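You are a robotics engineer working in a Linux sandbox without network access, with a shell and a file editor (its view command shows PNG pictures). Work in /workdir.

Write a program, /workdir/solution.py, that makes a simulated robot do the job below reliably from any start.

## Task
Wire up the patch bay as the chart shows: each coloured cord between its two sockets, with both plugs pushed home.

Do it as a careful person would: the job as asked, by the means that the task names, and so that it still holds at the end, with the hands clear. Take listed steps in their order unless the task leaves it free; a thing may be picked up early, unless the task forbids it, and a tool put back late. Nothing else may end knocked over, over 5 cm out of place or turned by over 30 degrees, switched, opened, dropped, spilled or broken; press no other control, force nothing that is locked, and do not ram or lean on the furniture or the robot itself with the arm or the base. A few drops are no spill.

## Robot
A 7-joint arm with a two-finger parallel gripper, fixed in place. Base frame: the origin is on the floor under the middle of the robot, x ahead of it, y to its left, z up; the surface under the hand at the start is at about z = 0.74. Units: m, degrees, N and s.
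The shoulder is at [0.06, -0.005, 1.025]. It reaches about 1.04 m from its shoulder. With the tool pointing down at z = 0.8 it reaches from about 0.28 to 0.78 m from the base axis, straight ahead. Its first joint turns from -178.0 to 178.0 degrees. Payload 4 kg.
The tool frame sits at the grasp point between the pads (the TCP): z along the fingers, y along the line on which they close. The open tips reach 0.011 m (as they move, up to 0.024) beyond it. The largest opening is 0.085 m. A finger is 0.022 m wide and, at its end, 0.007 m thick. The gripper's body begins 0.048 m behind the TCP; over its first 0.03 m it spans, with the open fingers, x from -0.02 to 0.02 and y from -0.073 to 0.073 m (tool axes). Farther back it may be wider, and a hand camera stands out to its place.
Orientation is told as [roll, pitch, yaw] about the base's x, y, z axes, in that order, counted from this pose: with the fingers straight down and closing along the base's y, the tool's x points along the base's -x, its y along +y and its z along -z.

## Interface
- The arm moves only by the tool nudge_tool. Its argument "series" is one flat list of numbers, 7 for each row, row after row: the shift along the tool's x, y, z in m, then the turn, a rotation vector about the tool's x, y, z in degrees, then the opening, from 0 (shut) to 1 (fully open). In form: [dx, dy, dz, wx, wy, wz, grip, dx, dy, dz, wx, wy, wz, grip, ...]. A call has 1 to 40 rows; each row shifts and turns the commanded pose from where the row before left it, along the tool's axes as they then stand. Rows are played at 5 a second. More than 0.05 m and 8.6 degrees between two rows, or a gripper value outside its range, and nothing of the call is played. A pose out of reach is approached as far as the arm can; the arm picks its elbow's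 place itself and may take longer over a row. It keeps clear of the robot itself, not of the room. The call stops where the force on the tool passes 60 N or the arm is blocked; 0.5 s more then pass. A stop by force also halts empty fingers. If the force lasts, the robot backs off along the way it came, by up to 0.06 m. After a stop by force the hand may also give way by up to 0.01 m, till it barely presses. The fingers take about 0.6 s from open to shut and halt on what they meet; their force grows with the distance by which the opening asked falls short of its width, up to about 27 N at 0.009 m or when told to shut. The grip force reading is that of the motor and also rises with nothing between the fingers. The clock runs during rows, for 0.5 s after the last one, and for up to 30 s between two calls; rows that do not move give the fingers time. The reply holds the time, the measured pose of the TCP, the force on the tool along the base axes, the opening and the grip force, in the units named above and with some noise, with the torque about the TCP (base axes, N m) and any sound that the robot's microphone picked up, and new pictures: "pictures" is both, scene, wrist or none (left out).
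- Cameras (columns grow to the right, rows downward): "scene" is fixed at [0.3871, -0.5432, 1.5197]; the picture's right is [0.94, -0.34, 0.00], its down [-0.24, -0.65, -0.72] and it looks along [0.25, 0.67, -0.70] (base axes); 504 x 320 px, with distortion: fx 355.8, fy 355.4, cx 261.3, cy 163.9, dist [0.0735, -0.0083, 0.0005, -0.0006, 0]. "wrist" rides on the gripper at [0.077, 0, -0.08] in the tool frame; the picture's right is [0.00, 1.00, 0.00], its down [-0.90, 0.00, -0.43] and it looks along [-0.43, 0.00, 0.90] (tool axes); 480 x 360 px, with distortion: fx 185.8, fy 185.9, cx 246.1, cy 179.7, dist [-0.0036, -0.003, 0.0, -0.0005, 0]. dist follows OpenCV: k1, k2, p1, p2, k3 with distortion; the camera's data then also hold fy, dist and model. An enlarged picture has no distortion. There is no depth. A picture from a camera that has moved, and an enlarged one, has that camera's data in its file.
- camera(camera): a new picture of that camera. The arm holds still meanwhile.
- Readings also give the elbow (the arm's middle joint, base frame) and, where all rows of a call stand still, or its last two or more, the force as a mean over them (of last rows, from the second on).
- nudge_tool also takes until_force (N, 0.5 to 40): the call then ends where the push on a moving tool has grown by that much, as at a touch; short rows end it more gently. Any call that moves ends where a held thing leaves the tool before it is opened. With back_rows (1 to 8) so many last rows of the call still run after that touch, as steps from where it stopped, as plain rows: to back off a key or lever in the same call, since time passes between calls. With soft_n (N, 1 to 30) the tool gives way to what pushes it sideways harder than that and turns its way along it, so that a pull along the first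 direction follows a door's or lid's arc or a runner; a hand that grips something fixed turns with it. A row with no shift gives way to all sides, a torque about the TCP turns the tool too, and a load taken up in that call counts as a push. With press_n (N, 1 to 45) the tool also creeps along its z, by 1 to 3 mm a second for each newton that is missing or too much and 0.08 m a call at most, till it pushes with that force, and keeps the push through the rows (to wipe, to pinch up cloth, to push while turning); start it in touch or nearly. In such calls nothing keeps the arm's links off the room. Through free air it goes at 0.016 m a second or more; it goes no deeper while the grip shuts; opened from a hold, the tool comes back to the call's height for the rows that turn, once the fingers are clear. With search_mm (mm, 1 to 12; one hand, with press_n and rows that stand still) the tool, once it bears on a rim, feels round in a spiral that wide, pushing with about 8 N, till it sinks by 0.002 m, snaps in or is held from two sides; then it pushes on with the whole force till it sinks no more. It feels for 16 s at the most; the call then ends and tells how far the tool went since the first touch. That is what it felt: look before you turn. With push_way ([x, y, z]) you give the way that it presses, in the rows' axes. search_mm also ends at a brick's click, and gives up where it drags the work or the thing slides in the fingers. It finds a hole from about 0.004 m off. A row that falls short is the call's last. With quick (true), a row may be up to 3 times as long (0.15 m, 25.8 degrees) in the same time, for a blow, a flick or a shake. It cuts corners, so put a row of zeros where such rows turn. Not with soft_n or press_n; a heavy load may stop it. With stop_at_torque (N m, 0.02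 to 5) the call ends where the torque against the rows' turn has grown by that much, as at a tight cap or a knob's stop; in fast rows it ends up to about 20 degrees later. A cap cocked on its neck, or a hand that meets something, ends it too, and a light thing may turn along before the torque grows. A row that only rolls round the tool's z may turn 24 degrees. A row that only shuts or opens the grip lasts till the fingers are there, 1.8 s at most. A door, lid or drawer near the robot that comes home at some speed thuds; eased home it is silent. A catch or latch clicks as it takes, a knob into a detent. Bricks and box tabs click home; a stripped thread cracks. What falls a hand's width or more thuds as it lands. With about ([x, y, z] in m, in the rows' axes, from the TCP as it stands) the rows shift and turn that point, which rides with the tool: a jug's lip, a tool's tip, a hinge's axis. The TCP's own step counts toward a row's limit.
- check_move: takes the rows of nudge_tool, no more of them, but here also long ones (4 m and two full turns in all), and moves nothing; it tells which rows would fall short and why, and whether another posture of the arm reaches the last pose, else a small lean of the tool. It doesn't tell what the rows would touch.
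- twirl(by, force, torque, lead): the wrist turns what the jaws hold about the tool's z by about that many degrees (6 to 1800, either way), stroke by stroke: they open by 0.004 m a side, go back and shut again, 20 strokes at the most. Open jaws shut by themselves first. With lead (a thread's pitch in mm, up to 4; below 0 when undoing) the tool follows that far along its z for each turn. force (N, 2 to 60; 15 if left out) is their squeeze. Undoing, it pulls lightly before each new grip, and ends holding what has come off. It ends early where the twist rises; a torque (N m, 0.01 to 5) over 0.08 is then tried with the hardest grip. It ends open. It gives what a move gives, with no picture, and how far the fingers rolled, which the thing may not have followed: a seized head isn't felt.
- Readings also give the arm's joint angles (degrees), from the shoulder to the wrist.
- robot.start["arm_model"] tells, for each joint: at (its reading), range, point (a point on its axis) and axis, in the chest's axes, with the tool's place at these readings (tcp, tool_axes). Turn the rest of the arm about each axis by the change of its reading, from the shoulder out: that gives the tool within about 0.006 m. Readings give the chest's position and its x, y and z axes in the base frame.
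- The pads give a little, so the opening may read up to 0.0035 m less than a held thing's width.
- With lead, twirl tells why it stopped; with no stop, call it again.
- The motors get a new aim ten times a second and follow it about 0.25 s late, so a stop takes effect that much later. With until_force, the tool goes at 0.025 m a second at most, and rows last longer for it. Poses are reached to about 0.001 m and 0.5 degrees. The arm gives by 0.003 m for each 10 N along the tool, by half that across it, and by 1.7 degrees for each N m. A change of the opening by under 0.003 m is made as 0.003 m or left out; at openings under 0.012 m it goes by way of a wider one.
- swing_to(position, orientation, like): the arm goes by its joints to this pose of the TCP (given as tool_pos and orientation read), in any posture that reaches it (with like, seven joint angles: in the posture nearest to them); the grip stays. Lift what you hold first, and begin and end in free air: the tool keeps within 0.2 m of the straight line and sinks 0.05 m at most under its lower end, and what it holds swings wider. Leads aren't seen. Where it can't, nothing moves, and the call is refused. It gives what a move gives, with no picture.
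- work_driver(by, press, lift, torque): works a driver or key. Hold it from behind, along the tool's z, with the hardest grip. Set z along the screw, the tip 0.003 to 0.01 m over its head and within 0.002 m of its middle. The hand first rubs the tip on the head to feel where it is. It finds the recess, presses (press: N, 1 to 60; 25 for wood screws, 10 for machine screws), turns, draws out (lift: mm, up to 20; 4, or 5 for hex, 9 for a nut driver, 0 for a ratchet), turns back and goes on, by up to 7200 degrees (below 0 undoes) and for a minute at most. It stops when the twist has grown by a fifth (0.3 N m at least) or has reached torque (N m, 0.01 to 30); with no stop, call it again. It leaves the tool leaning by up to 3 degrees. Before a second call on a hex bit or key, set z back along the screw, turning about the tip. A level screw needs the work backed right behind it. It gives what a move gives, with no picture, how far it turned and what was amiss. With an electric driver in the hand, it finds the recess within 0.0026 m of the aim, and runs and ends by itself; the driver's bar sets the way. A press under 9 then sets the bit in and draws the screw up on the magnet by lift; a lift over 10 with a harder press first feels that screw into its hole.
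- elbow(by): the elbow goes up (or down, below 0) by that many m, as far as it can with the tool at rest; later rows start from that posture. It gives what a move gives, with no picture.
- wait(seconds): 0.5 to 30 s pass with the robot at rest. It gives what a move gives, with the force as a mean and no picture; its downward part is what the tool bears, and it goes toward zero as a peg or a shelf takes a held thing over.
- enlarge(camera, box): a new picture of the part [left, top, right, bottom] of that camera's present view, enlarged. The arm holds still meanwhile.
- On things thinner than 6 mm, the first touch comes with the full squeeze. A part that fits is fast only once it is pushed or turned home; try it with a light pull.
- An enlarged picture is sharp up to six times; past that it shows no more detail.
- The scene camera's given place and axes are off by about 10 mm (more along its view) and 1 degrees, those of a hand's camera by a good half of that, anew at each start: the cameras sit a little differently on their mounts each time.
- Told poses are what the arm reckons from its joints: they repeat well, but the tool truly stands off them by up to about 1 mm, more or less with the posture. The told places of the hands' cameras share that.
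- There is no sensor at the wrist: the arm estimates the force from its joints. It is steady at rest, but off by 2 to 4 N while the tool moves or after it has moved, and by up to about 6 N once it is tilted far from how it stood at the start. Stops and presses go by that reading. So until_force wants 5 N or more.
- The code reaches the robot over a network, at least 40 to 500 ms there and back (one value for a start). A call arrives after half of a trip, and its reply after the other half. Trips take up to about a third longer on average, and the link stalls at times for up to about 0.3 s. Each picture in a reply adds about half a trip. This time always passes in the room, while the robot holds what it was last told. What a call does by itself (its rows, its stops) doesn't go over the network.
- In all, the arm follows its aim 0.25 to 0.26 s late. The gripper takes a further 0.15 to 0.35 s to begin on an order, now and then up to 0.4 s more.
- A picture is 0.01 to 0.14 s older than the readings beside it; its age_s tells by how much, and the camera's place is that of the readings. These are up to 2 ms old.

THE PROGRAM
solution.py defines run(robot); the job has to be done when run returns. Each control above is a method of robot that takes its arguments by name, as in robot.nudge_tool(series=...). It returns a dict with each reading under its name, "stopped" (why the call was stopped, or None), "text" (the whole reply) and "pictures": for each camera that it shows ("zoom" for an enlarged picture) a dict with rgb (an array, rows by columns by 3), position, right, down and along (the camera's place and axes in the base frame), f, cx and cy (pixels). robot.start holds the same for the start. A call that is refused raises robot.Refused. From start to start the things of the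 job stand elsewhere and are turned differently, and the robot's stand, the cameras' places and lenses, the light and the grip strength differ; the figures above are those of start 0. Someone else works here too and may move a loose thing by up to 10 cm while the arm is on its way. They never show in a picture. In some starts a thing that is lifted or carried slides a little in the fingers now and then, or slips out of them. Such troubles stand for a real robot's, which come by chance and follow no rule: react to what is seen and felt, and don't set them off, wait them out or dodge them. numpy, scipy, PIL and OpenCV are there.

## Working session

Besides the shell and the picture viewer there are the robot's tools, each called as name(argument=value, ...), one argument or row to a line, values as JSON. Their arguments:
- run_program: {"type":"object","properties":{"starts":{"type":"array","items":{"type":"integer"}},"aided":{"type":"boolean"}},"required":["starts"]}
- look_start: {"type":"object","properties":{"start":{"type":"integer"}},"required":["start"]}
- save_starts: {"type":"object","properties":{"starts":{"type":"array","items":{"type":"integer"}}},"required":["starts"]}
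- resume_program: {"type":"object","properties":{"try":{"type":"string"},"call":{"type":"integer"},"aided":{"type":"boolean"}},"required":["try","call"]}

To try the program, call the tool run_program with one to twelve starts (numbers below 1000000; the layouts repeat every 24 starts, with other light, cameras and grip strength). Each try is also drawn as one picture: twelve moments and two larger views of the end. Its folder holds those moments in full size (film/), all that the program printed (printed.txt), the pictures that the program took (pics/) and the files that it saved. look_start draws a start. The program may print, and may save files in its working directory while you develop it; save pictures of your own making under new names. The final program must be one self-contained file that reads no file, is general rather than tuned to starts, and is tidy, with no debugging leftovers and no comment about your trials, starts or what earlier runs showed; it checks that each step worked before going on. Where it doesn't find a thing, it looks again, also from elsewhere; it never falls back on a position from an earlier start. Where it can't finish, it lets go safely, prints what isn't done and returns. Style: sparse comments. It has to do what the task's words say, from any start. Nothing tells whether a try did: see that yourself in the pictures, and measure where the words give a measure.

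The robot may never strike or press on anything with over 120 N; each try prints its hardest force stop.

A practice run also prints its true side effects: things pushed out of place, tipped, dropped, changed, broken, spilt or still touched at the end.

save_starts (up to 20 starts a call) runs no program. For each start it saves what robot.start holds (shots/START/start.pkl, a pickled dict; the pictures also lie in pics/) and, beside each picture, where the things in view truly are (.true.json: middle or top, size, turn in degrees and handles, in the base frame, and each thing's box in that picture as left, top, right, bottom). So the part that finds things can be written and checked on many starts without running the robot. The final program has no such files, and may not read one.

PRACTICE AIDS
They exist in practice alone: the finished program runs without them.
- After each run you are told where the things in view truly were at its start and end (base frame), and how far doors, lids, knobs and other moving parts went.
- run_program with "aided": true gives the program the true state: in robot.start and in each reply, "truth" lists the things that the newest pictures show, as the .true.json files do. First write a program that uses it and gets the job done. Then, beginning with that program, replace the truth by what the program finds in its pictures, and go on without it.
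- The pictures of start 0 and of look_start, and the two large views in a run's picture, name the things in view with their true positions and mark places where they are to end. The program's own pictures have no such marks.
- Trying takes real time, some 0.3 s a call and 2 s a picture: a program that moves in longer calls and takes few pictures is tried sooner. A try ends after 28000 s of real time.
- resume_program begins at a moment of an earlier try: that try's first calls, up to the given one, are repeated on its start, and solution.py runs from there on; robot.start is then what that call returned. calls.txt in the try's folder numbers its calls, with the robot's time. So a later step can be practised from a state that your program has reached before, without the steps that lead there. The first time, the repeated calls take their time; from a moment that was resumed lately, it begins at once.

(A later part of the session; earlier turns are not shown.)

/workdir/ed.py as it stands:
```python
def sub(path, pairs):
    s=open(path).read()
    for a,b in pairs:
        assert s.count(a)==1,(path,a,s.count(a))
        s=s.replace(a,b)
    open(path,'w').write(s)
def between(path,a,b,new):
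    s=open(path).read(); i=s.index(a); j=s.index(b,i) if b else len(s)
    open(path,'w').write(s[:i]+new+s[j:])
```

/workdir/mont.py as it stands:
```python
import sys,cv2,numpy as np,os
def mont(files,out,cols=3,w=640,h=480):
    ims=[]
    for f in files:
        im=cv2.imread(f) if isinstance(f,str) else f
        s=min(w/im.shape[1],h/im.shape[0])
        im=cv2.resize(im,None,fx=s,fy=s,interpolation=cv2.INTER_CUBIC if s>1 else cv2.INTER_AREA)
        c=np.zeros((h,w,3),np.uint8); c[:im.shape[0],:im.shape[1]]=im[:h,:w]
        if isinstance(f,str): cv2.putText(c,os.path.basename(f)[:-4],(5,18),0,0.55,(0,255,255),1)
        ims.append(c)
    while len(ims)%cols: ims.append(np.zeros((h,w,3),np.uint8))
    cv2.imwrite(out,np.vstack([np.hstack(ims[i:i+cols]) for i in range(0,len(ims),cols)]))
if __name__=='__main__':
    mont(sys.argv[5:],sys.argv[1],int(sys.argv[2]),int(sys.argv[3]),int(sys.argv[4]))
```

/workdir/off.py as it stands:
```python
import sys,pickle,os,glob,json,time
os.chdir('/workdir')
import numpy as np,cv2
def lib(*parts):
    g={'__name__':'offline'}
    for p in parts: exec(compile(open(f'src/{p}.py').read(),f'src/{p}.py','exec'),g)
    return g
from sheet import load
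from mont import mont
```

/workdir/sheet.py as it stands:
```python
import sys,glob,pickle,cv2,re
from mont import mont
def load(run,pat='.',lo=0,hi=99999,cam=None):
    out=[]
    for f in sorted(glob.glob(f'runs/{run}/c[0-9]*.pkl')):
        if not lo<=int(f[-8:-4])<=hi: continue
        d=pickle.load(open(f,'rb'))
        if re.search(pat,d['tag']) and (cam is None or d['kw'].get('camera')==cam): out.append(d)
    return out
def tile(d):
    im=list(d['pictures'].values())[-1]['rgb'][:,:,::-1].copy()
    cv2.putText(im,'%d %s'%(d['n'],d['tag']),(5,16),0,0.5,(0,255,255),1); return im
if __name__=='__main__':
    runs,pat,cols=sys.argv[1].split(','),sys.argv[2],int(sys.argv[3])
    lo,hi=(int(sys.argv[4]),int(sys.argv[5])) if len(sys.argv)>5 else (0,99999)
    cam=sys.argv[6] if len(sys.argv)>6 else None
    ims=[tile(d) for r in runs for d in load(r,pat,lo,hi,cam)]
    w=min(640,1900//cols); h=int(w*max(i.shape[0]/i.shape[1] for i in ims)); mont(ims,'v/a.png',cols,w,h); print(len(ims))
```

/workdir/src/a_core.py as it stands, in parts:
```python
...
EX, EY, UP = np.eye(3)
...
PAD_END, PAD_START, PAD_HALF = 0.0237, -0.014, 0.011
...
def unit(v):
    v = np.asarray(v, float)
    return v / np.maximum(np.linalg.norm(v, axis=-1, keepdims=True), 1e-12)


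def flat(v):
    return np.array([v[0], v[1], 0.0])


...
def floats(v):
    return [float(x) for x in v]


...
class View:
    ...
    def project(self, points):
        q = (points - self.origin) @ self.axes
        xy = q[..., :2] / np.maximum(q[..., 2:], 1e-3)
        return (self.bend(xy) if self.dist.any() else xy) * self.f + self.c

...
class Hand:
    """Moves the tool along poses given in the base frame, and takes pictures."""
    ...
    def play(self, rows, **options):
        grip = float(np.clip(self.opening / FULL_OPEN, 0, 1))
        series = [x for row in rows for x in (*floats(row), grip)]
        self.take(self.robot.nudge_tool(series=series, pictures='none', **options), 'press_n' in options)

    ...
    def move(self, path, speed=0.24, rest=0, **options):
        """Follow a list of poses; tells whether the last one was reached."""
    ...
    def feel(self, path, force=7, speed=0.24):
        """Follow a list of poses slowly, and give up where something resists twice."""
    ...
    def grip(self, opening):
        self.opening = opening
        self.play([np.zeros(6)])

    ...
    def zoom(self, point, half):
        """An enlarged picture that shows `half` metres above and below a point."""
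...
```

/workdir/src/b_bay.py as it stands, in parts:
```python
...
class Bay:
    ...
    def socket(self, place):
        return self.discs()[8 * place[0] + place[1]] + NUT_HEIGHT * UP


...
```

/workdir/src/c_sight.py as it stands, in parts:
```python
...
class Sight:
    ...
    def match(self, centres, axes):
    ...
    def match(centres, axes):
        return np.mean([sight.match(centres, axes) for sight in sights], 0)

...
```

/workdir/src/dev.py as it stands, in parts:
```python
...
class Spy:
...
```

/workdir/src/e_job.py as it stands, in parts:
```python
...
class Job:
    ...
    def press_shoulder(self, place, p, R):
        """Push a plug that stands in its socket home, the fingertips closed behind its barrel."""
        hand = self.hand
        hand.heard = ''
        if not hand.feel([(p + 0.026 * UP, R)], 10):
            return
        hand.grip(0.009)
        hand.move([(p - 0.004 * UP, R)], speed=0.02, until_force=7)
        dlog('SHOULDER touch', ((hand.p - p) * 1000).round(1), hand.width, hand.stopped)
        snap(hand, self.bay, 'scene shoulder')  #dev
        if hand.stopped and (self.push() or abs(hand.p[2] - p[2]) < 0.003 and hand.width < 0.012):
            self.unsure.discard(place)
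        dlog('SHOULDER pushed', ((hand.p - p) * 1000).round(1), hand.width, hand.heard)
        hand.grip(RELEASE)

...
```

```bash
cd /workdir; cat src/x_base.py src/x_hook.py build.sh; sed -n 1,5p runs/014_start36/calls.txt; grep -nE "^(41[0-9]|42[0-2])\b" runs/014_start36/calls.txt | cut -c1-200
```

```text
import pickle, time
import cv2
import numpy as np
from scipy.optimize import least_squares
from scipy.spatial.transform import Rotation as Rot

DOWN = np.diag([-1.0, 1.0, -1.0])
UP = np.array([0.0, 0.0, 1.0])

def unit(v):
    v = np.asarray(v, float)
    return v / max(np.linalg.norm(v), 1e-12)
def rot(axis, deg):
    return Rot.from_rotvec(unit(axis) * np.radians(deg)).as_matrix()
def from_rpy(o):
    return Rot.from_euler('xyz', o, degrees=True).as_matrix() @ DOWN
def frame(z, x):
    z = unit(z); x = unit(x - z * (z @ x))
    return np.column_stack([x, np.cross(z, x), z])
def short(r):
    return 't=%.1f p=%s o=%s F=%s w=%.4f f=%.1f q=%s stop=%s'%(r['clock'],r['tool_pos'],r['orientation'],r['wrist_force'],r['gripper_width'],r['finger_force'],np.round(r['joint angles']).astype(int).tolist(),r['stopped'])
class X:
    def __init__(s, robot):
        s.robot=robot; s.r=robot.start; s.grip=1.0; s.log=[]
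    @property
    def p(s): return np.array(s.r['tool_pos'])
    @property
    def R(s): return from_rpy(s.r['orientation'])
    def go(s,p,R=None,grip=None,step=0.04,turn=7,pictures='none',hold=0,**kw):
        p=np.array(p,float); R=s.R if R is None else R
        if grip is not None: s.grip=grip
        p0=s.p; Ra=s.R
        rv=Rot.from_matrix(Ra.T@R).as_rotvec()
        n=int(max(1,np.ceil(np.linalg.norm(p-p0)/step),np.ceil(np.degrees(np.linalg.norm(rv))/turn)))
        n=min(n,40-hold)
        rows=[];Rc=Ra
        for i in range(n):
            rows+=list(Rc.T@(p-p0)/n)+list(np.degrees(rv/n))+[s.grip]
            Rc=Rc@Rot.from_rotvec(rv/n).as_matrix()
        rows+=[0,0,0,0,0,0,s.grip]*hold
        return s.rows(rows,pictures,**kw)
    def rows(s,rows,pictures='none',**kw):
        t=time.time()
        s.r=r=s.robot.nudge_tool(series=[float(x) for x in rows],pictures=pictures,**kw)
        print(len(s.log)+1,short(r),'real %.1f'%(time.time()-t))
        extra=[l for l in r['text'].split('\n') if l.split(':')[0] not in r and not l.startswith('joints allow')]
        if extra: print('   ',extra)
        s.log.append(r)
        return r
    def zoom(s,cam,box):
        t=time.time()
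        r=s.robot.enlarge(camera=cam,box=[int(b) for b in box]); r['pose']=(s.p,s.R); s.log.append(r)
        print(len(s.log),'zoom real %.1f'%(time.time()-t))
        return r
    def zoom_at(s,cam,P,half):
        c=s.robot.start['pictures']['scene'] if 'scene' in s.robot.start.get('pictures',{}) else None
        d=np.array(P)-c['position']; z=d@c['along']
        u=c['cx']+c['f']*(d@c['right'])/z; v=c['cy']+c['f']*(d@c['down'])/z
        h=half*c['f']/z
        return s.zoom('scene',[max(0,u-h*1.55),max(0,v-h),min(504,u+h*1.55),min(320,v+h)])
    def save(s):
        pickle.dump(s.log,open('log.pkl','wb'))

def run(robot):
    robot = Spy(robot)
    if 'wrist' not in robot.start.get('pictures', {}):
        robot.start = {**robot.start, 'pictures': {**robot.camera(camera='wrist')['pictures'], **robot.camera(camera='scene')['pictures']}}
    hand = Hand(robot); hand.opening = 0.021
    def tell(tag):
        r = hand.reply
        print(tag, r['tool_pos'], r['orientation'], 'F', r['wrist_force'], 'M', r['moment'], r['gripper_width'], bool(r['stopped']))
        robot.tag = tag; scene_zoom(robot, [0.55, 0.33, 0.88], 0.15)
    p, R = hand.aim
    hand.move([(p - 0.05 * R[:, 2], R)], speed=0.025, until_force=6); tell('back')
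    hand.grip(0.006)
    hand.move([(np.array([*hand.aim[0][:2], 0.98]), R)], speed=0.025, until_force=7); tell('up closed')
    if hand.p[2] < 0.97:
        hand.move([(hand.aim[0] - 0.015 * UP, R)], speed=0.05)
        p = hand.aim[0]
        hand.move([(p + [-0.16, 0, 0.0], R)], speed=0.025, until_force=7); tell('near')
        hand.move([(np.array([*hand.aim[0][:2], 0.98]), R)], speed=0.025, until_force=7); tell('up')
#!/bin/sh
cd /workdir && cat src/a_core.py src/b_bay.py src/c_sight.py src/c2_held.py src/d_plan.py src/dev.py src/e_job.py > solution.py && python3 -m py_compile solution.py && rm -rf __pycache__
1 15.6 s swing_to
2 16.9 s nudge_tool
3 17.0 s camera
4 17.3 s enlarge
5 19.2 s nudge_tool
410:410 872.1 s enlarge
411:411 873.0 s nudge_tool
412:412 875.4 s nudge_tool
413:413 877.9 s nudge_tool
414:414 880.4 s nudge_tool
415:415 882.8 s nudge_tool
416:416 884.6 s nudge_tool
417:417 884.8 s enlarge
418:418 887.5 s nudge_tool
419:419 890.2 s nudge_tool
420:420 891.5 s nudge_tool
421:421 893.7 s nudge_tool
422:422 893.8 s enlarge
```

```bash
cd /workdir; cp solution.py solution_014.py; rm -rf src_014; cp -r src src_014; cat > src/x_push.py <<'E'

def run(robot):
    robot = Spy(robot)
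    if 'wrist' not in robot.start.get('pictures', {}):
        robot.start = {**robot.start, 'pictures': {**robot.camera(camera='wrist')['pictures']}}
    hand = Hand(robot); hand.opening = 0.009
    def tell(tag):
        r = robot.reply
        print(tag, r['tool_pos'], r['orientation'], 'F', r['wrist_force'], 'M', r['moment'], r['gripper_width'], r['stopped'], r.get('heard'))
    def press(force, rows, lean, **kw):
        out = unit(flat(hand.p - hand.arm.shoulder))
        way = -UP * np.cos(np.radians(lean)) - out * np.sin(np.radians(lean))
        hand.play([np.zeros(6)] * rows, press_n=force, push_way=floats(way @ hand.R), **kw); tell('%d N lean %d %s' % (force, lean, kw))
    for lean in (0, 8, 16):
        press(20, 9, lean); press(4, 7, lean)
    try:
        press(20, 9, 0, soft_n=2); press(4, 7, 0, soft_n=2)
    except robot.Refused as e:
        print('refused', e)
    for f in (25, 35, 45, 4):
        press(f, 9, 12)
E
cat src/a_core.py src/dev.py src/x_push.py > solution.py; python3 -m py_compile solution.py; sed -n 148,153p runs/014_start25/calls.txt
```

```text
148 281.9 s nudge_tool
149 284.8 s nudge_tool
150 286.0 s nudge_tool
151 288.2 s nudge_tool
152 288.3 s enlarge
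153 290.7 s nudge_tool
```

resume_program(
  try="014_start25",
  call=151,
  aided=true,
)

```text
start 25: the program ran to its end; ended at 316 s after 13 calls; force stops 0; side effects: bay blue lead a is still touched; bay blue lead is still touched; picture: runs/015_start25/film.png
truly, at the start (base frame, m): orange patch cord middle [0.539, -0.129, 0.752]; orange jack plug middle [0.522, -0.011, 0.756], turned -179.0 degrees; orange jack plug middle [0.556, -0.011, 0.756], turned -180.0 degrees; green patch cord middle [0.539, 0.589, 0.752]; green jack plug middle [0.522, 0.471, 0.756], turned 0.0 degrees; green jack plug middle [0.556, 0.471, 0.756], turned -1.0 degrees; red patch cord middle [0.613, 0.589, 0.752]; red jack plug middle [0.596, 0.471, 0.756], turned -1.0 degrees; red jack plug middle [0.63, 0.471, 0.756], turned -180.0 degrees; white patch cord middle [0.687, 0.589, 0.752]; white jack plug middle [0.67, 0.471, 0.756], turned 0.0 degrees; white jack plug middle [0.704, 0.471, 0.756], turned -1.0 degrees; purple patch cord middle [0.761, 0.589, 0.752]; purple jack plug middle [0.744, 0.471, 0.756], turned -1.0 degrees; purple jack plug middle [0.778, 0.471, 0.756], turned -180.0 degrees; blue patch cord middle [0.613, -0.129, 0.752]
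truly, at the end (base frame, m): orange patch cord middle [0.538, -0.129, 0.752]; orange jack plug middle [0.522, -0.011, 0.756], turned 178.0 degrees; orange jack plug middle [0.556, -0.011, 0.756], turned 180.0 degrees; green patch cord middle [0.539, 0.589, 0.752]; green jack plug middle [0.522, 0.471, 0.756], turned 1.0 degrees; green jack plug middle [0.556, 0.471, 0.756], turned -179.0 degrees; red patch cord middle [0.537, 0.337, 0.817]; red jack plug middle [0.545, 0.279, 0.792], turned -69.0 degrees; red jack plug middle [0.596, 0.355, 0.792], turned -173.0 degrees; white patch cord middle [0.687, 0.589, 0.752]; white jack plug middle [0.67, 0.471, 0.756], turned 0.0 degrees; white jack plug middle [0.704, 0.471, 0.756], turned -1.0 degrees; purple patch cord middle [0.761, 0.589, 0.752]; purple jack plug middle [0.744, 0.471, 0.756], turned -1.0 degrees; purple jack plug middle [0.778, 0.471, 0.756], turned -180.0 degrees; blue patch cord middle [0.483, 0.296, 0.783]
20 N lean 0 {} [0.5453, 0.3534, 0.8463] [0.2, 0.0, -74.3] F [-6.0, -3.9, 19.2] M [-0.14, -0.06, -0.07] 0.009 None None
4 N lean 0 {} [0.5448, 0.3521, 0.8467] [0.0, -0.1, -74.3] F [-1.4, 0.6, 4.0] M [-0.06, -0.22, -0.07] 0.0086 None None
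20 N lean 8 {} [0.5451, 0.3523, 0.8463] [0.4, 0.1, -74.3] F [-3.6, -0.8, 20.5] M [-0.05, -0.07, -0.07] 0.009 None None
4 N lean 8 {} [0.5449, 0.3522, 0.8466] [-0.1, -0.1, -74.4] F [-1.6, 0.1, 4.1] M [-0.1, -0.19, -0.1] 0.009 None None
20 N lean 16 {} [0.5446, 0.3519, 0.8463] [0.6, 0.2, -74.4] F [-2.4, -0.4, 21.8] M [-0.06, -0.18, -0.07] 0.009 None None
4 N lean 16 {} [0.5449, 0.3521, 0.8466] [-0.1, -0.1, -74.3] F [-2.5, 0.4, 4.3] M [-0.05, -0.13, -0.06] 0.0086 None None
20 N lean 0 {'soft_n': 2} [0.545, 0.3523, 0.8462] [0.4, 0.1, -74.4] F [-2.5, -1.2, 18.9] M [-0.02, -0.18, -0.07] 0.009 None None
4 N lean 0 {'soft_n': 2} [0.5443, 0.3519, 0.8466] [0.1, 0.0, -74.4] F [-0.4, 1.4, 5.0] M [0.09, -0.23, -0.06] 0.009 None None
25 N lean 12 {} [0.5441, 0.3519, 0.8456] [0.9, 0.3, -74.4] F [-2.4, -0.9, 26.7] M [0.0, -0.08, -0.05] 0.009 None None
35 N lean 12 {} [0.5439, 0.3518, 0.8451] [1.1, 0.4, -74.4] F [-4.1, -2.1, 36.8] M [-0.02, -0.01, -0.07] 0.009 None None
45 N lean 12 {} [0.5433, 0.3516, 0.8446] [1.6, 0.7, -74.4] F [-4.9, -3.0, 47.8] M [0.09, -0.01, -0.03] 0.0094 None None
4 N lean 12 {} [0.5438, 0.352, 0.8456] [0.0, -0.1, -74.4] F [-1.6, 0.7, 3.7] M [-0.02, -0.16, -0.01] 0.009 None None
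```

```bash
cd /workdir; grep FINAL runs/014_start25/log.txt | cut -c1-420; grep -E "^CAL" runs/014_start25/log.txt; python3 - <<'E'
from off import *
from sheet import tile
ds=load('014_start25','final',cam='wrist')
ds=[d for d in ds if 'zoom' in d['pictures']]
g=lib('a_core','b_bay','c_sight')
ims=[]
for d in ds[:3]:
    v=g['View'](d['pictures']['zoom'],d['ctx']['mount']); bay=g['Bay'](*d['ctx']['bay'])
    for pl in ((0,0),(1,0),(0,3),(0,2)):
        uv=v.project(bay.socket(pl)+[0,0,0.012]); u,w=int(uv[0]),int(uv[1])
        im=cv2.copyMakeBorder(v.rgb[:,:,::-1],60,60,60,60,0)[w+60-30:w+60+30,u+60-40:u+60+40]
        im=cv2.resize(im,None,fx=6,fy=6,interpolation=cv2.INTER_CUBIC); cv2.putText(im,str(pl),(5,20),0,0.6,(0,255,255),1); ims.append(im)
mont(ims,'v/a.png',4,475,356)
E
```

```text
FINAL {(0, 2): (0.68, 1.0), (1, 0): (0.76, 1.0), (0, 0): (0.64, 4.0), (1, 1): (0.51, 0.0), (0, 4): (0.67, 6.5), (1, 2): (0.69, 0.5), (0, 5): (0.65, 0.5), (1, 3): (0.75, 1.0), (0, 3): (0.67, 2.5), (1, 4): (0.29, 0.5), (0, 1): (0.76, 3.0), (1, 5): (0.78, 1.0), (0, 7): (0.65, 0.5), (1, 6): (0.61, 1.0), (0, 6): (0.78, 0.5), (1, 7): (0.74, 0.5)}
FINAL {(0, 4): (0.74, 1.0)}
FINAL {(1, 4): (0.51, -0.5)}
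FINAL {(0, 2): (0.68, 0.5), (1, 0): (0.76, 1.5), (0, 0): (0.64, 4.0), (1, 1): (0.51, 0.0), (0, 4): (0.7, 2.0), (1, 2): (0.7, 1.0), (0, 5): (0.64, 1.0), (1, 3): (0.76, 1.0), (0, 3): (0.59, 1.5), (1, 4): (0.3, 0.0), (0, 1): (0.73, 3.0), (1, 5): (0.78, 0.5), (0, 7): (0.64, 0.5), (1, 6): (0.61, 1.0), (0, 6): (0.78, 0.5), (1, 7): (0.74, 0.0)}
FINAL {(1, 4): (0.52, 0.5)}
FINAL {(0, 2): (0.69, 1.0), (1, 0): (0.75, 1.5), (0, 0): (0.66, 4.0), (1, 1): (0.51, 0.0), (0, 4): (0.7, 2.5), (1, 2): (0.69, 0.5), (0, 5): (0.65, 1.0), (1, 3): (0.75, 1.0), (0, 3): (0.6, 2.0), (1, 4): (0.31, 0.0), (0, 1): (0.73, 3.5), (1, 5): (0.77, 1.0), (0, 7): (0.64, 1.0), (1, 6): (0.61, 1.5), (0, 6): (0.77, 1.0), (1, 7): (0.74, 0.5)}
CAL [-0.0041  0.0111  0.0032 -0.0037 -0.0053  0.0049] [0.5714 0.2207 0.7849] 0.55 10 0.09
```

View /workdir/v/a.png

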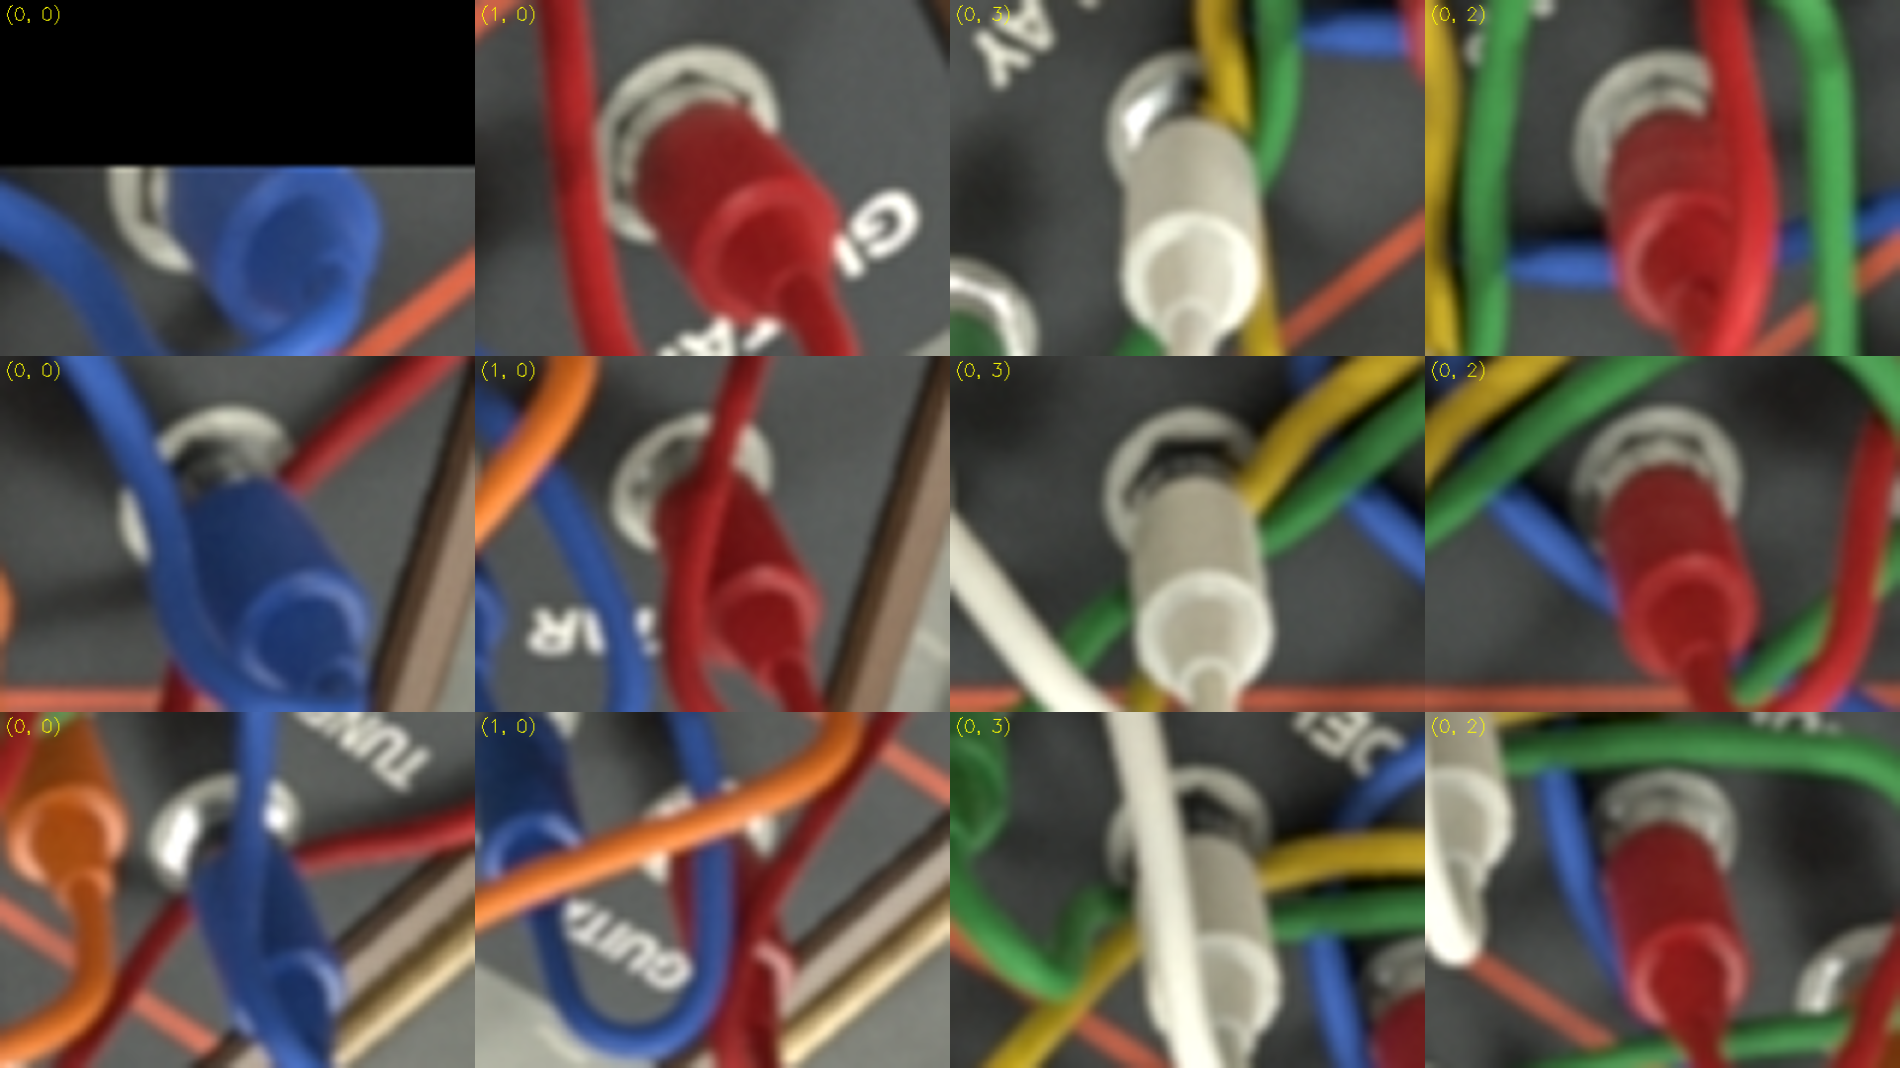

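```bash
cd /workdir; python3 - <<'E'
from off import *
from sheet import tile
import re
ims=[]
for s in (25,29,31,34,36,37,39,32):
    lines=open(f'runs/014_start{s}/log.txt').read().split('\n')
    last=None; used=set()
    for l in lines:
        m=re.match(r'  #(\d+) enlarge picture hover',l)
        if m: last=int(m.group(1))
        if l.startswith('PROUD'): break
        if l.startswith('SHOULDER pushed'):
            d=pickle.load(open(f'runs/014_start{s}/c{last:04d}.pkl','rb')); im=tile(d); cv2.putText(im,'%d %s'%(s,l[15:]),(5,36),0,0.55,(0,255,255),1); ims.append(im)
print(len(ims)); mont(ims[:12],'v/a.png',4,475,356)
E
```

```text
12
```

View /workdir/v/a.png

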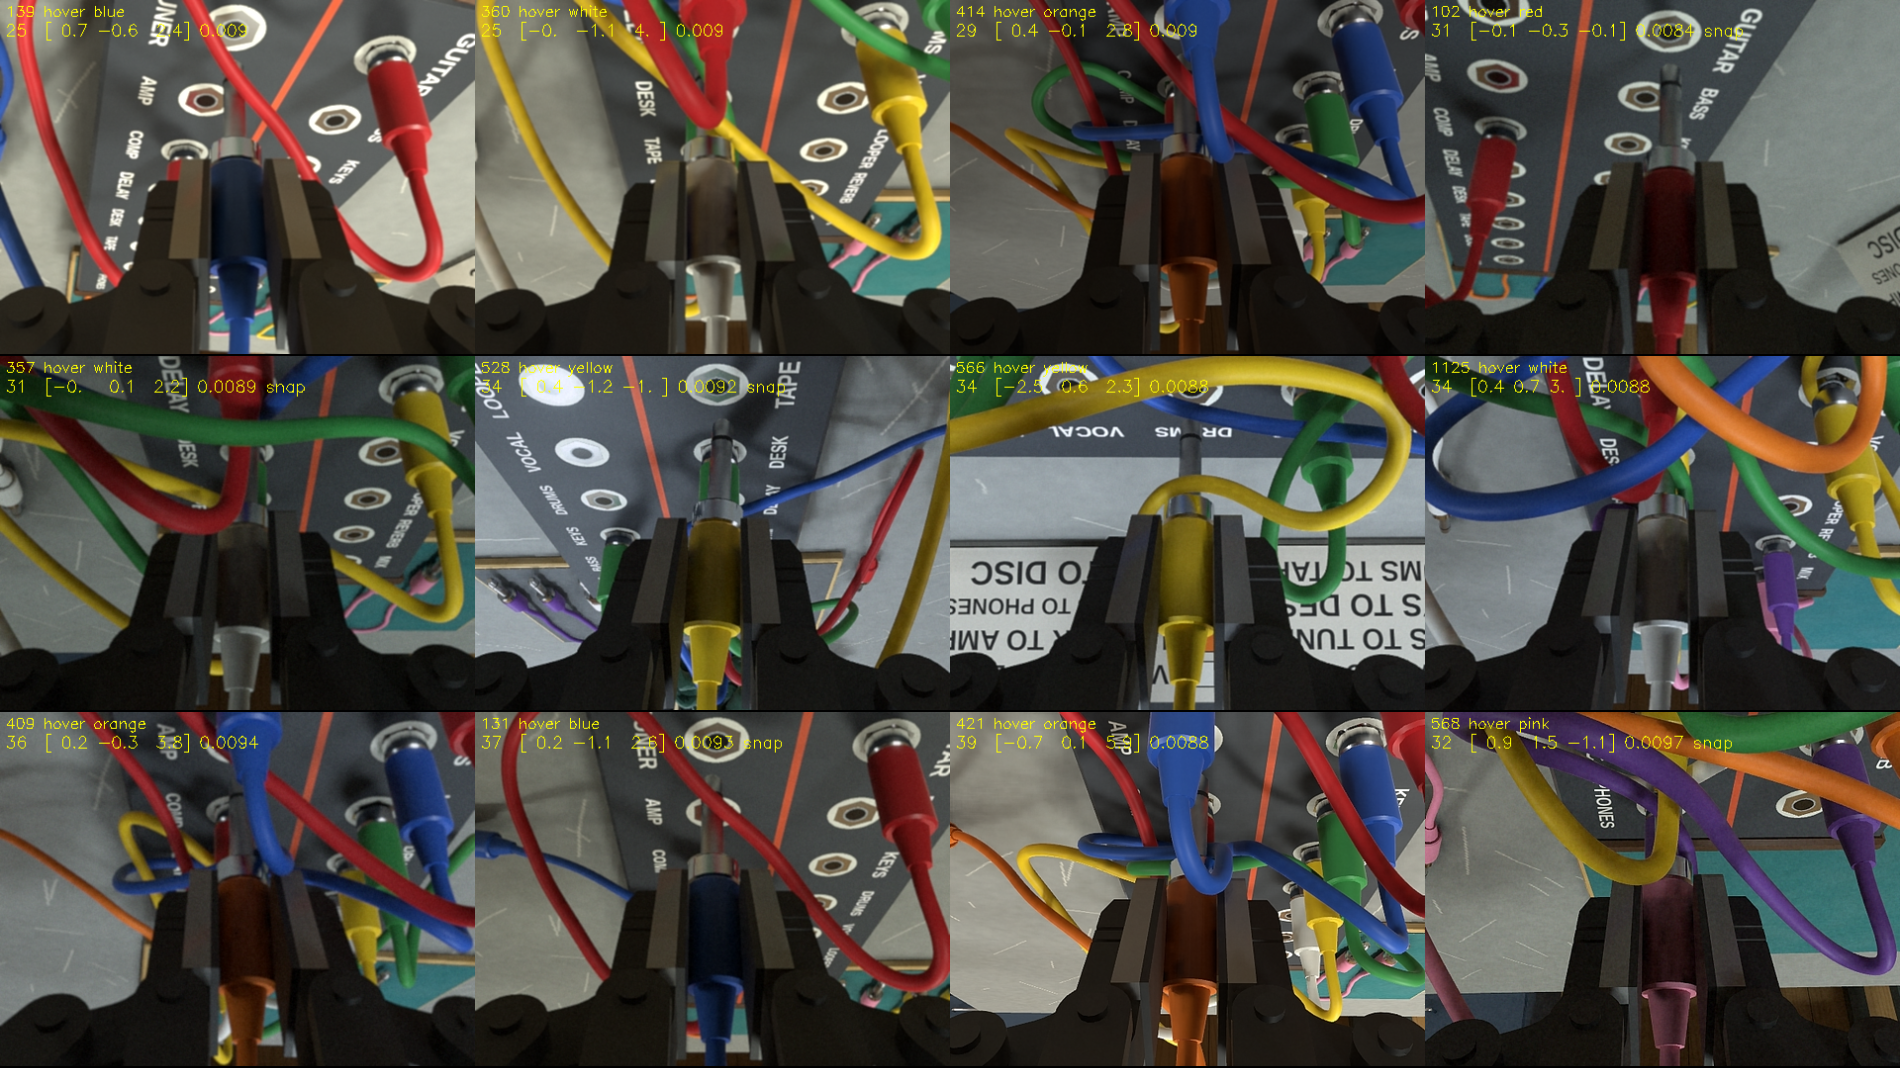

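```bash
cd /workdir; python3 - <<'E'
from off import *
from sheet import tile
ims=[]
for s,lo,hi in ((25,140,150),(37,132,145),(36,412,420),(34,567,575),(29,415,425),(25,362,370)):
    for d in load(f'014_start{s}','pushed',lo,hi,'wrist'):
        im=tile(d); cv2.putText(im,str(s),(5,36),0,0.55,(0,255,255),1); ims.append(im)
print(len(ims)); mont(ims[:6],'v/a.png',3,630,472)
E
```

```text
6
```

View /workdir/v/a.png

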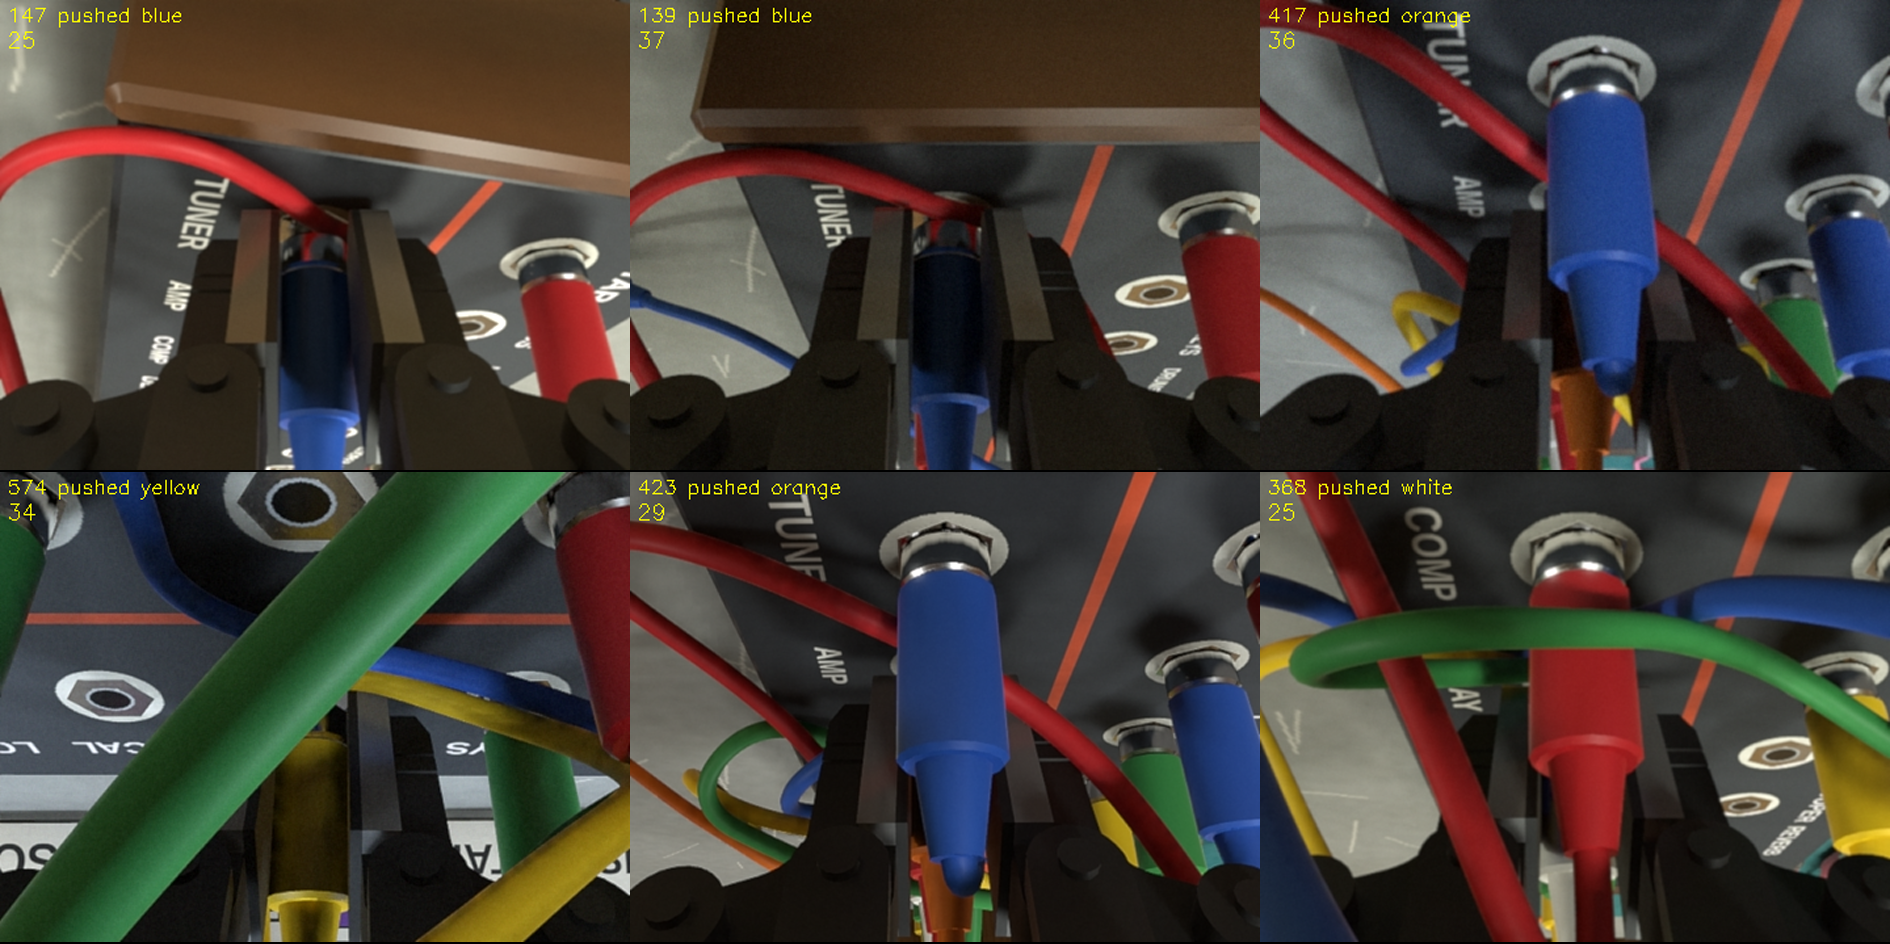

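```bash
cd /workdir; cat > src/x_push.py <<'E'

def run(robot):
    robot = Spy(robot)
    if 'wrist' not in robot.start.get('pictures', {}):
        robot.start = {**robot.start, 'pictures': {**robot.camera(camera='wrist')['pictures']}}
    hand = Hand(robot); hand.opening = 0.009
    hand.mount = np.array([-0.0041, 0.0111, 0.0032, -0.0037, -0.0053, 0.0049])
    panel = 0.7849
    home, R = hand.p - [0.0008, -0.0011, 0.0034], hand.R
    def tell(tag, pic=True):
        r = robot.last
        print(tag, ((hand.p - home) @ R * 1000).round(1), r['orientation'], 'F', r['wrist_force'], r['gripper_width'], bool(r['stopped']), r.get('heard'))
        robot.tag = tag
        if pic: hand.zoom(np.array([*home[:2], panel + 0.012]), 0.035)
    def press(force, rows, lean=16, **kw):
        out = unit(flat(hand.p - hand.arm.shoulder))
        way = -UP * np.cos(np.radians(lean)) - out * np.sin(np.radians(lean))
        hand.play([np.zeros(6)] * rows, press_n=force, push_way=floats(way @ hand.R), **kw); tell('%d N' % force, False)
    hand.grip(0.018); tell('open')
    low = np.array([*home[:2], panel + PAD_END + 0.0015]); x = R[:, 0]
    hand.move([(home + 0.014 * x, R), (low + 0.014 * x, R)], speed=0.025, until_force=7); tell('down')
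    hand.move([(low - 0.014 * x, R)], speed=0.025, until_force=10); tell('swept')
    hand.move([(low + 0.014 * x, R)], speed=0.025, until_force=10); tell('swept back')
    hand.move([(low, R), (home + 0.012 * UP, R)], speed=0.025, until_force=10); tell('up')
    hand.grip(0.009)
    hand.move([(home - 0.008 * UP, R)], speed=0.02, until_force=7); tell('touch')
    for f in (25, 35, 4):
        press(f, 8)
    tell('end')
E
cat src/a_core.py src/dev.py src/x_push.py > solution.py; python3 -m py_compile solution.py
```

```text
(no output)
```

resume_program(
  try="014_start25",
  call=151,
  aided=true,
)

```text
start 25: the program ran to its end; ended at 308 s after 18 calls; force stops 0; side effects: bay blue lead a is still touched; bay blue lead is still touched; picture: runs/016_start25/film.png
truly, at the start (base frame, m): orange patch cord middle [0.539, -0.129, 0.752]; orange jack plug middle [0.522, -0.011, 0.756], turned -179.0 degrees; orange jack plug middle [0.556, -0.011, 0.756], turned -180.0 degrees; green patch cord middle [0.539, 0.589, 0.752]; green jack plug middle [0.522, 0.471, 0.756], turned 0.0 degrees; green jack plug middle [0.556, 0.471, 0.756], turned -1.0 degrees; red patch cord middle [0.613, 0.589, 0.752]; red jack plug middle [0.596, 0.471, 0.756], turned -1.0 degrees; red jack plug middle [0.63, 0.471, 0.756], turned -180.0 degrees; white patch cord middle [0.687, 0.589, 0.752]; white jack plug middle [0.67, 0.471, 0.756], turned 0.0 degrees; white jack plug middle [0.704, 0.471, 0.756], turned -1.0 degrees; purple patch cord middle [0.761, 0.589, 0.752]; purple jack plug middle [0.744, 0.471, 0.756], turned -1.0 degrees; purple jack plug middle [0.778, 0.471, 0.756], turned -180.0 degrees; blue patch cord middle [0.613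, -0.129, 0.752]
truly, at the end (base frame, m): orange patch cord middle [0.538, -0.129, 0.752]; orange jack plug middle [0.522, -0.011, 0.756], turned 178.0 degrees; orange jack plug middle [0.556, -0.011, 0.756], turned 180.0 degrees; green patch cord middle [0.539, 0.589, 0.752]; green jack plug middle [0.522, 0.471, 0.756], turned 1.0 degrees; green jack plug middle [0.556, 0.471, 0.756], turned -179.0 degrees; red patch cord middle [0.538, 0.336, 0.819]; red jack plug middle [0.545, 0.279, 0.792], turned -69.0 degrees; red jack plug middle [0.596, 0.355, 0.792], turned -173.0 degrees; white patch cord middle [0.687, 0.589, 0.752]; white jack plug middle [0.67, 0.471, 0.756], turned 0.0 degrees; white jack plug middle [0.704, 0.471, 0.756], turned -1.0 degrees; purple patch cord middle [0.761, 0.589, 0.752]; purple jack plug middle [0.744, 0.471, 0.756], turned -1.0 degrees; purple jack plug middle [0.778, 0.471, 0.756], turned -180.0 degrees; blue patch cord middle [0.482, 0.296, 0.795]
open [-1.1  0.5 -3.4] [-0.3, -0.2, -74.3] F [-1.3, -0.1, 1.7] 0.0175 False None
down [13.8  0.3 29.8] [-0.2, -0.1, -74.3] F [-3.4, -0.1, 6.5] 0.0175 False None
swept [10.6 -1.2 30.5] [-0.2, 0.8, -73.8] F [-2.5, -0.2, 1.7] 0.0175 True None
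swept back [11.3 -0.  30.9] [-0.5, -0.2, -74.5] F [-4.6, -4.0, 5.1] 0.0179 False None
up [ 1.1  0.4 -2.6] [-0.3, -0.1, -74.4] F [-0.2, 1.2, -2.9] 0.0172 True None
touch [ 0.4  0.5 -3.1] [-0.3, -0.1, -74.5] F [-1.9, 0.6, 1.2] 0.0097 True None
25 N [ 0.7 -0.1 -1.4] [0.6, 0.2, -74.4] F [-2.3, 1.3, 26.0] 0.0101 False None
35 N [ 0.6 -0.4 -1.3] [1.0, 0.4, -74.4] F [-2.8, 0.7, 37.0] 0.0101 False None
4 N [ 0.7  0.3 -1.6] [-0.4, -0.2, -74.4] F [-3.1, 0.6, 5.5] 0.0101 False None
end [ 0.7  0.3 -1.6] [-0.4, -0.2, -74.4] F [-3.1, 0.6, 5.5] 0.0101 False None
```

```bash
cd /workdir; python3 sheet.py 016_start25 "[a-z]" 4
```

```text
7
```

View /workdir/v/a.png

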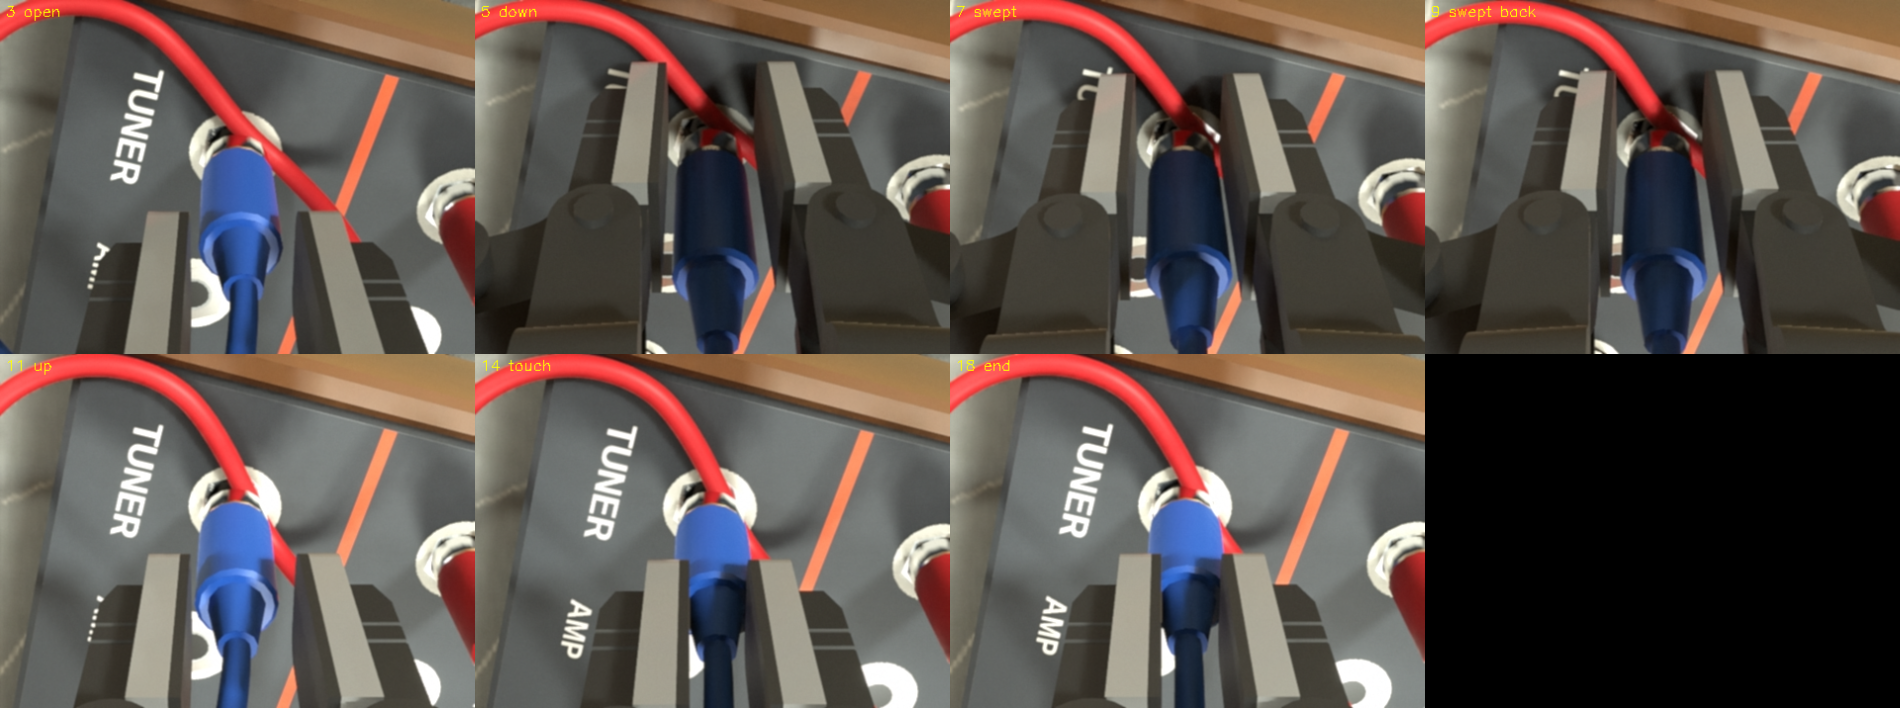

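```bash
cd /workdir; python3 - <<'E'
from ed import *
between('src/x_push.py',"    hand.move([(home + 0.014 * x, R), (low","    hand.grip(0.009)","""    for s in (-1,):
        hand.move([(home + s * 0.015 * x, R), (low + s * 0.015 * x, R)], speed=0.025, until_force=7); tell('down')
        hand.feel([(low - s * 0.012 * x, R)], 12, 0.025); tell('swept')
        hand.feel([(low, R), (home + 0.012 * UP, R)], 10, 0.025); tell('up')
""")
E
sed -n 18,32p src/x_push.py; cat src/a_core.py src/dev.py src/x_push.py > solution.py; python3 -m py_compile solution.py
```

```text
        hand.play([np.zeros(6)] * rows, press_n=force, push_way=floats(way @ hand.R), **kw); tell('%d N' % force, False)
    hand.grip(0.018); tell('open')
    low = np.array([*home[:2], panel + PAD_END + 0.0015]); x = R[:, 0]
    for s in (-1,):
        hand.move([(home + s * 0.015 * x, R), (low + s * 0.015 * x, R)], speed=0.025, until_force=7); tell('down')
        hand.feel([(low - s * 0.012 * x, R)], 12, 0.025); tell('swept')
        hand.feel([(low, R), (home + 0.012 * UP, R)], 10, 0.025); tell('up')
    hand.grip(0.009)
    hand.move([(home - 0.008 * UP, R)], speed=0.02, until_force=7); tell('touch')
    for f in (25, 35, 4):
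        press(f, 8)
    tell('end')
```

resume_program(
  try="014_start25",
  call=151,
  aided=true,
)

```text
start 25: the program ran to its end; ended at 309 s after 17 calls; force stops 0; side effects: bay blue lead a is still touched; bay blue lead is still touched; picture: runs/017_start25/film.png
truly, at the start (base frame, m): orange patch cord middle [0.539, -0.129, 0.752]; orange jack plug middle [0.522, -0.011, 0.756], turned -179.0 degrees; orange jack plug middle [0.556, -0.011, 0.756], turned -180.0 degrees; green patch cord middle [0.539, 0.589, 0.752]; green jack plug middle [0.522, 0.471, 0.756], turned 0.0 degrees; green jack plug middle [0.556, 0.471, 0.756], turned -1.0 degrees; red patch cord middle [0.613, 0.589, 0.752]; red jack plug middle [0.596, 0.471, 0.756], turned -1.0 degrees; red jack plug middle [0.63, 0.471, 0.756], turned -180.0 degrees; white patch cord middle [0.687, 0.589, 0.752]; white jack plug middle [0.67, 0.471, 0.756], turned 0.0 degrees; white jack plug middle [0.704, 0.471, 0.756], turned -1.0 degrees; purple patch cord middle [0.761, 0.589, 0.752]; purple jack plug middle [0.744, 0.471, 0.756], turned -1.0 degrees; purple jack plug middle [0.778, 0.471, 0.756], turned -180.0 degrees; blue patch cord middle [0.613, -0.129, 0.752]
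truly, at the end (base frame, m): orange patch cord middle [0.538, -0.129, 0.752]; orange jack plug middle [0.522, -0.011, 0.756], turned 178.0 degrees; orange jack plug middle [0.556, -0.011, 0.756], turned 180.0 degrees; green patch cord middle [0.539, 0.589, 0.752]; green jack plug middle [0.522, 0.471, 0.756], turned 1.0 degrees; green jack plug middle [0.556, 0.471, 0.756], turned -179.0 degrees; red patch cord middle [0.538, 0.338, 0.816]; red jack plug middle [0.545, 0.279, 0.792], turned -69.0 degrees; red jack plug middle [0.596, 0.355, 0.792], turned -172.0 degrees; white patch cord middle [0.687, 0.589, 0.752]; white jack plug middle [0.67, 0.471, 0.756], turned 0.0 degrees; white jack plug middle [0.704, 0.471, 0.756], turned -1.0 degrees; purple patch cord middle [0.761, 0.589, 0.752]; purple jack plug middle [0.744, 0.471, 0.756], turned -1.0 degrees; purple jack plug middle [0.778, 0.471, 0.756], turned -180.0 degrees; blue patch cord middle [0.48, 0.297, 0.779]
open [-1.1  0.5 -3.4] [-0.3, -0.2, -74.3] F [-1.3, -0.1, 1.7] 0.0175 False None
down [-14.3   1.2  28.7] [0.4, 0.0, -74.4] F [-3.3, 1.3, 7.0] 0.0175 False None
swept [-4.3  2.4 29.2] [0.1, -0.5, -74.8] F [-3.1, -1.9, 3.6] 0.0175 True None
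up [  0.1   0.6 -11.8] [-0.2, -0.1, -74.3] F [-0.7, -0.7, 0.9] 0.0175 False None
touch [ 0.3  0.9 -3.1] [-0.3, -0.1, -74.3] F [-1.4, -0.8, 2.2] 0.0097 True None
25 N [ 0.4 -0.6 -1.3] [0.7, 0.3, -74.3] F [-1.4, -1.4, 26.6] 0.0101 False None
35 N [ 0.4 -1.  -1.2] [1.2, 0.1, -74.4] F [-2.0, -2.5, 36.7] 0.009 False None
4 N [ 0.1  0.  -1.9] [-0.2, -0.1, -74.4] F [-3.3, -2.3, 5.3] 0.009 False None
end [ 0.1  0.  -1.9] [-0.2, -0.1, -74.4] F [-3.3, -2.3, 5.3] 0.009 False None
```

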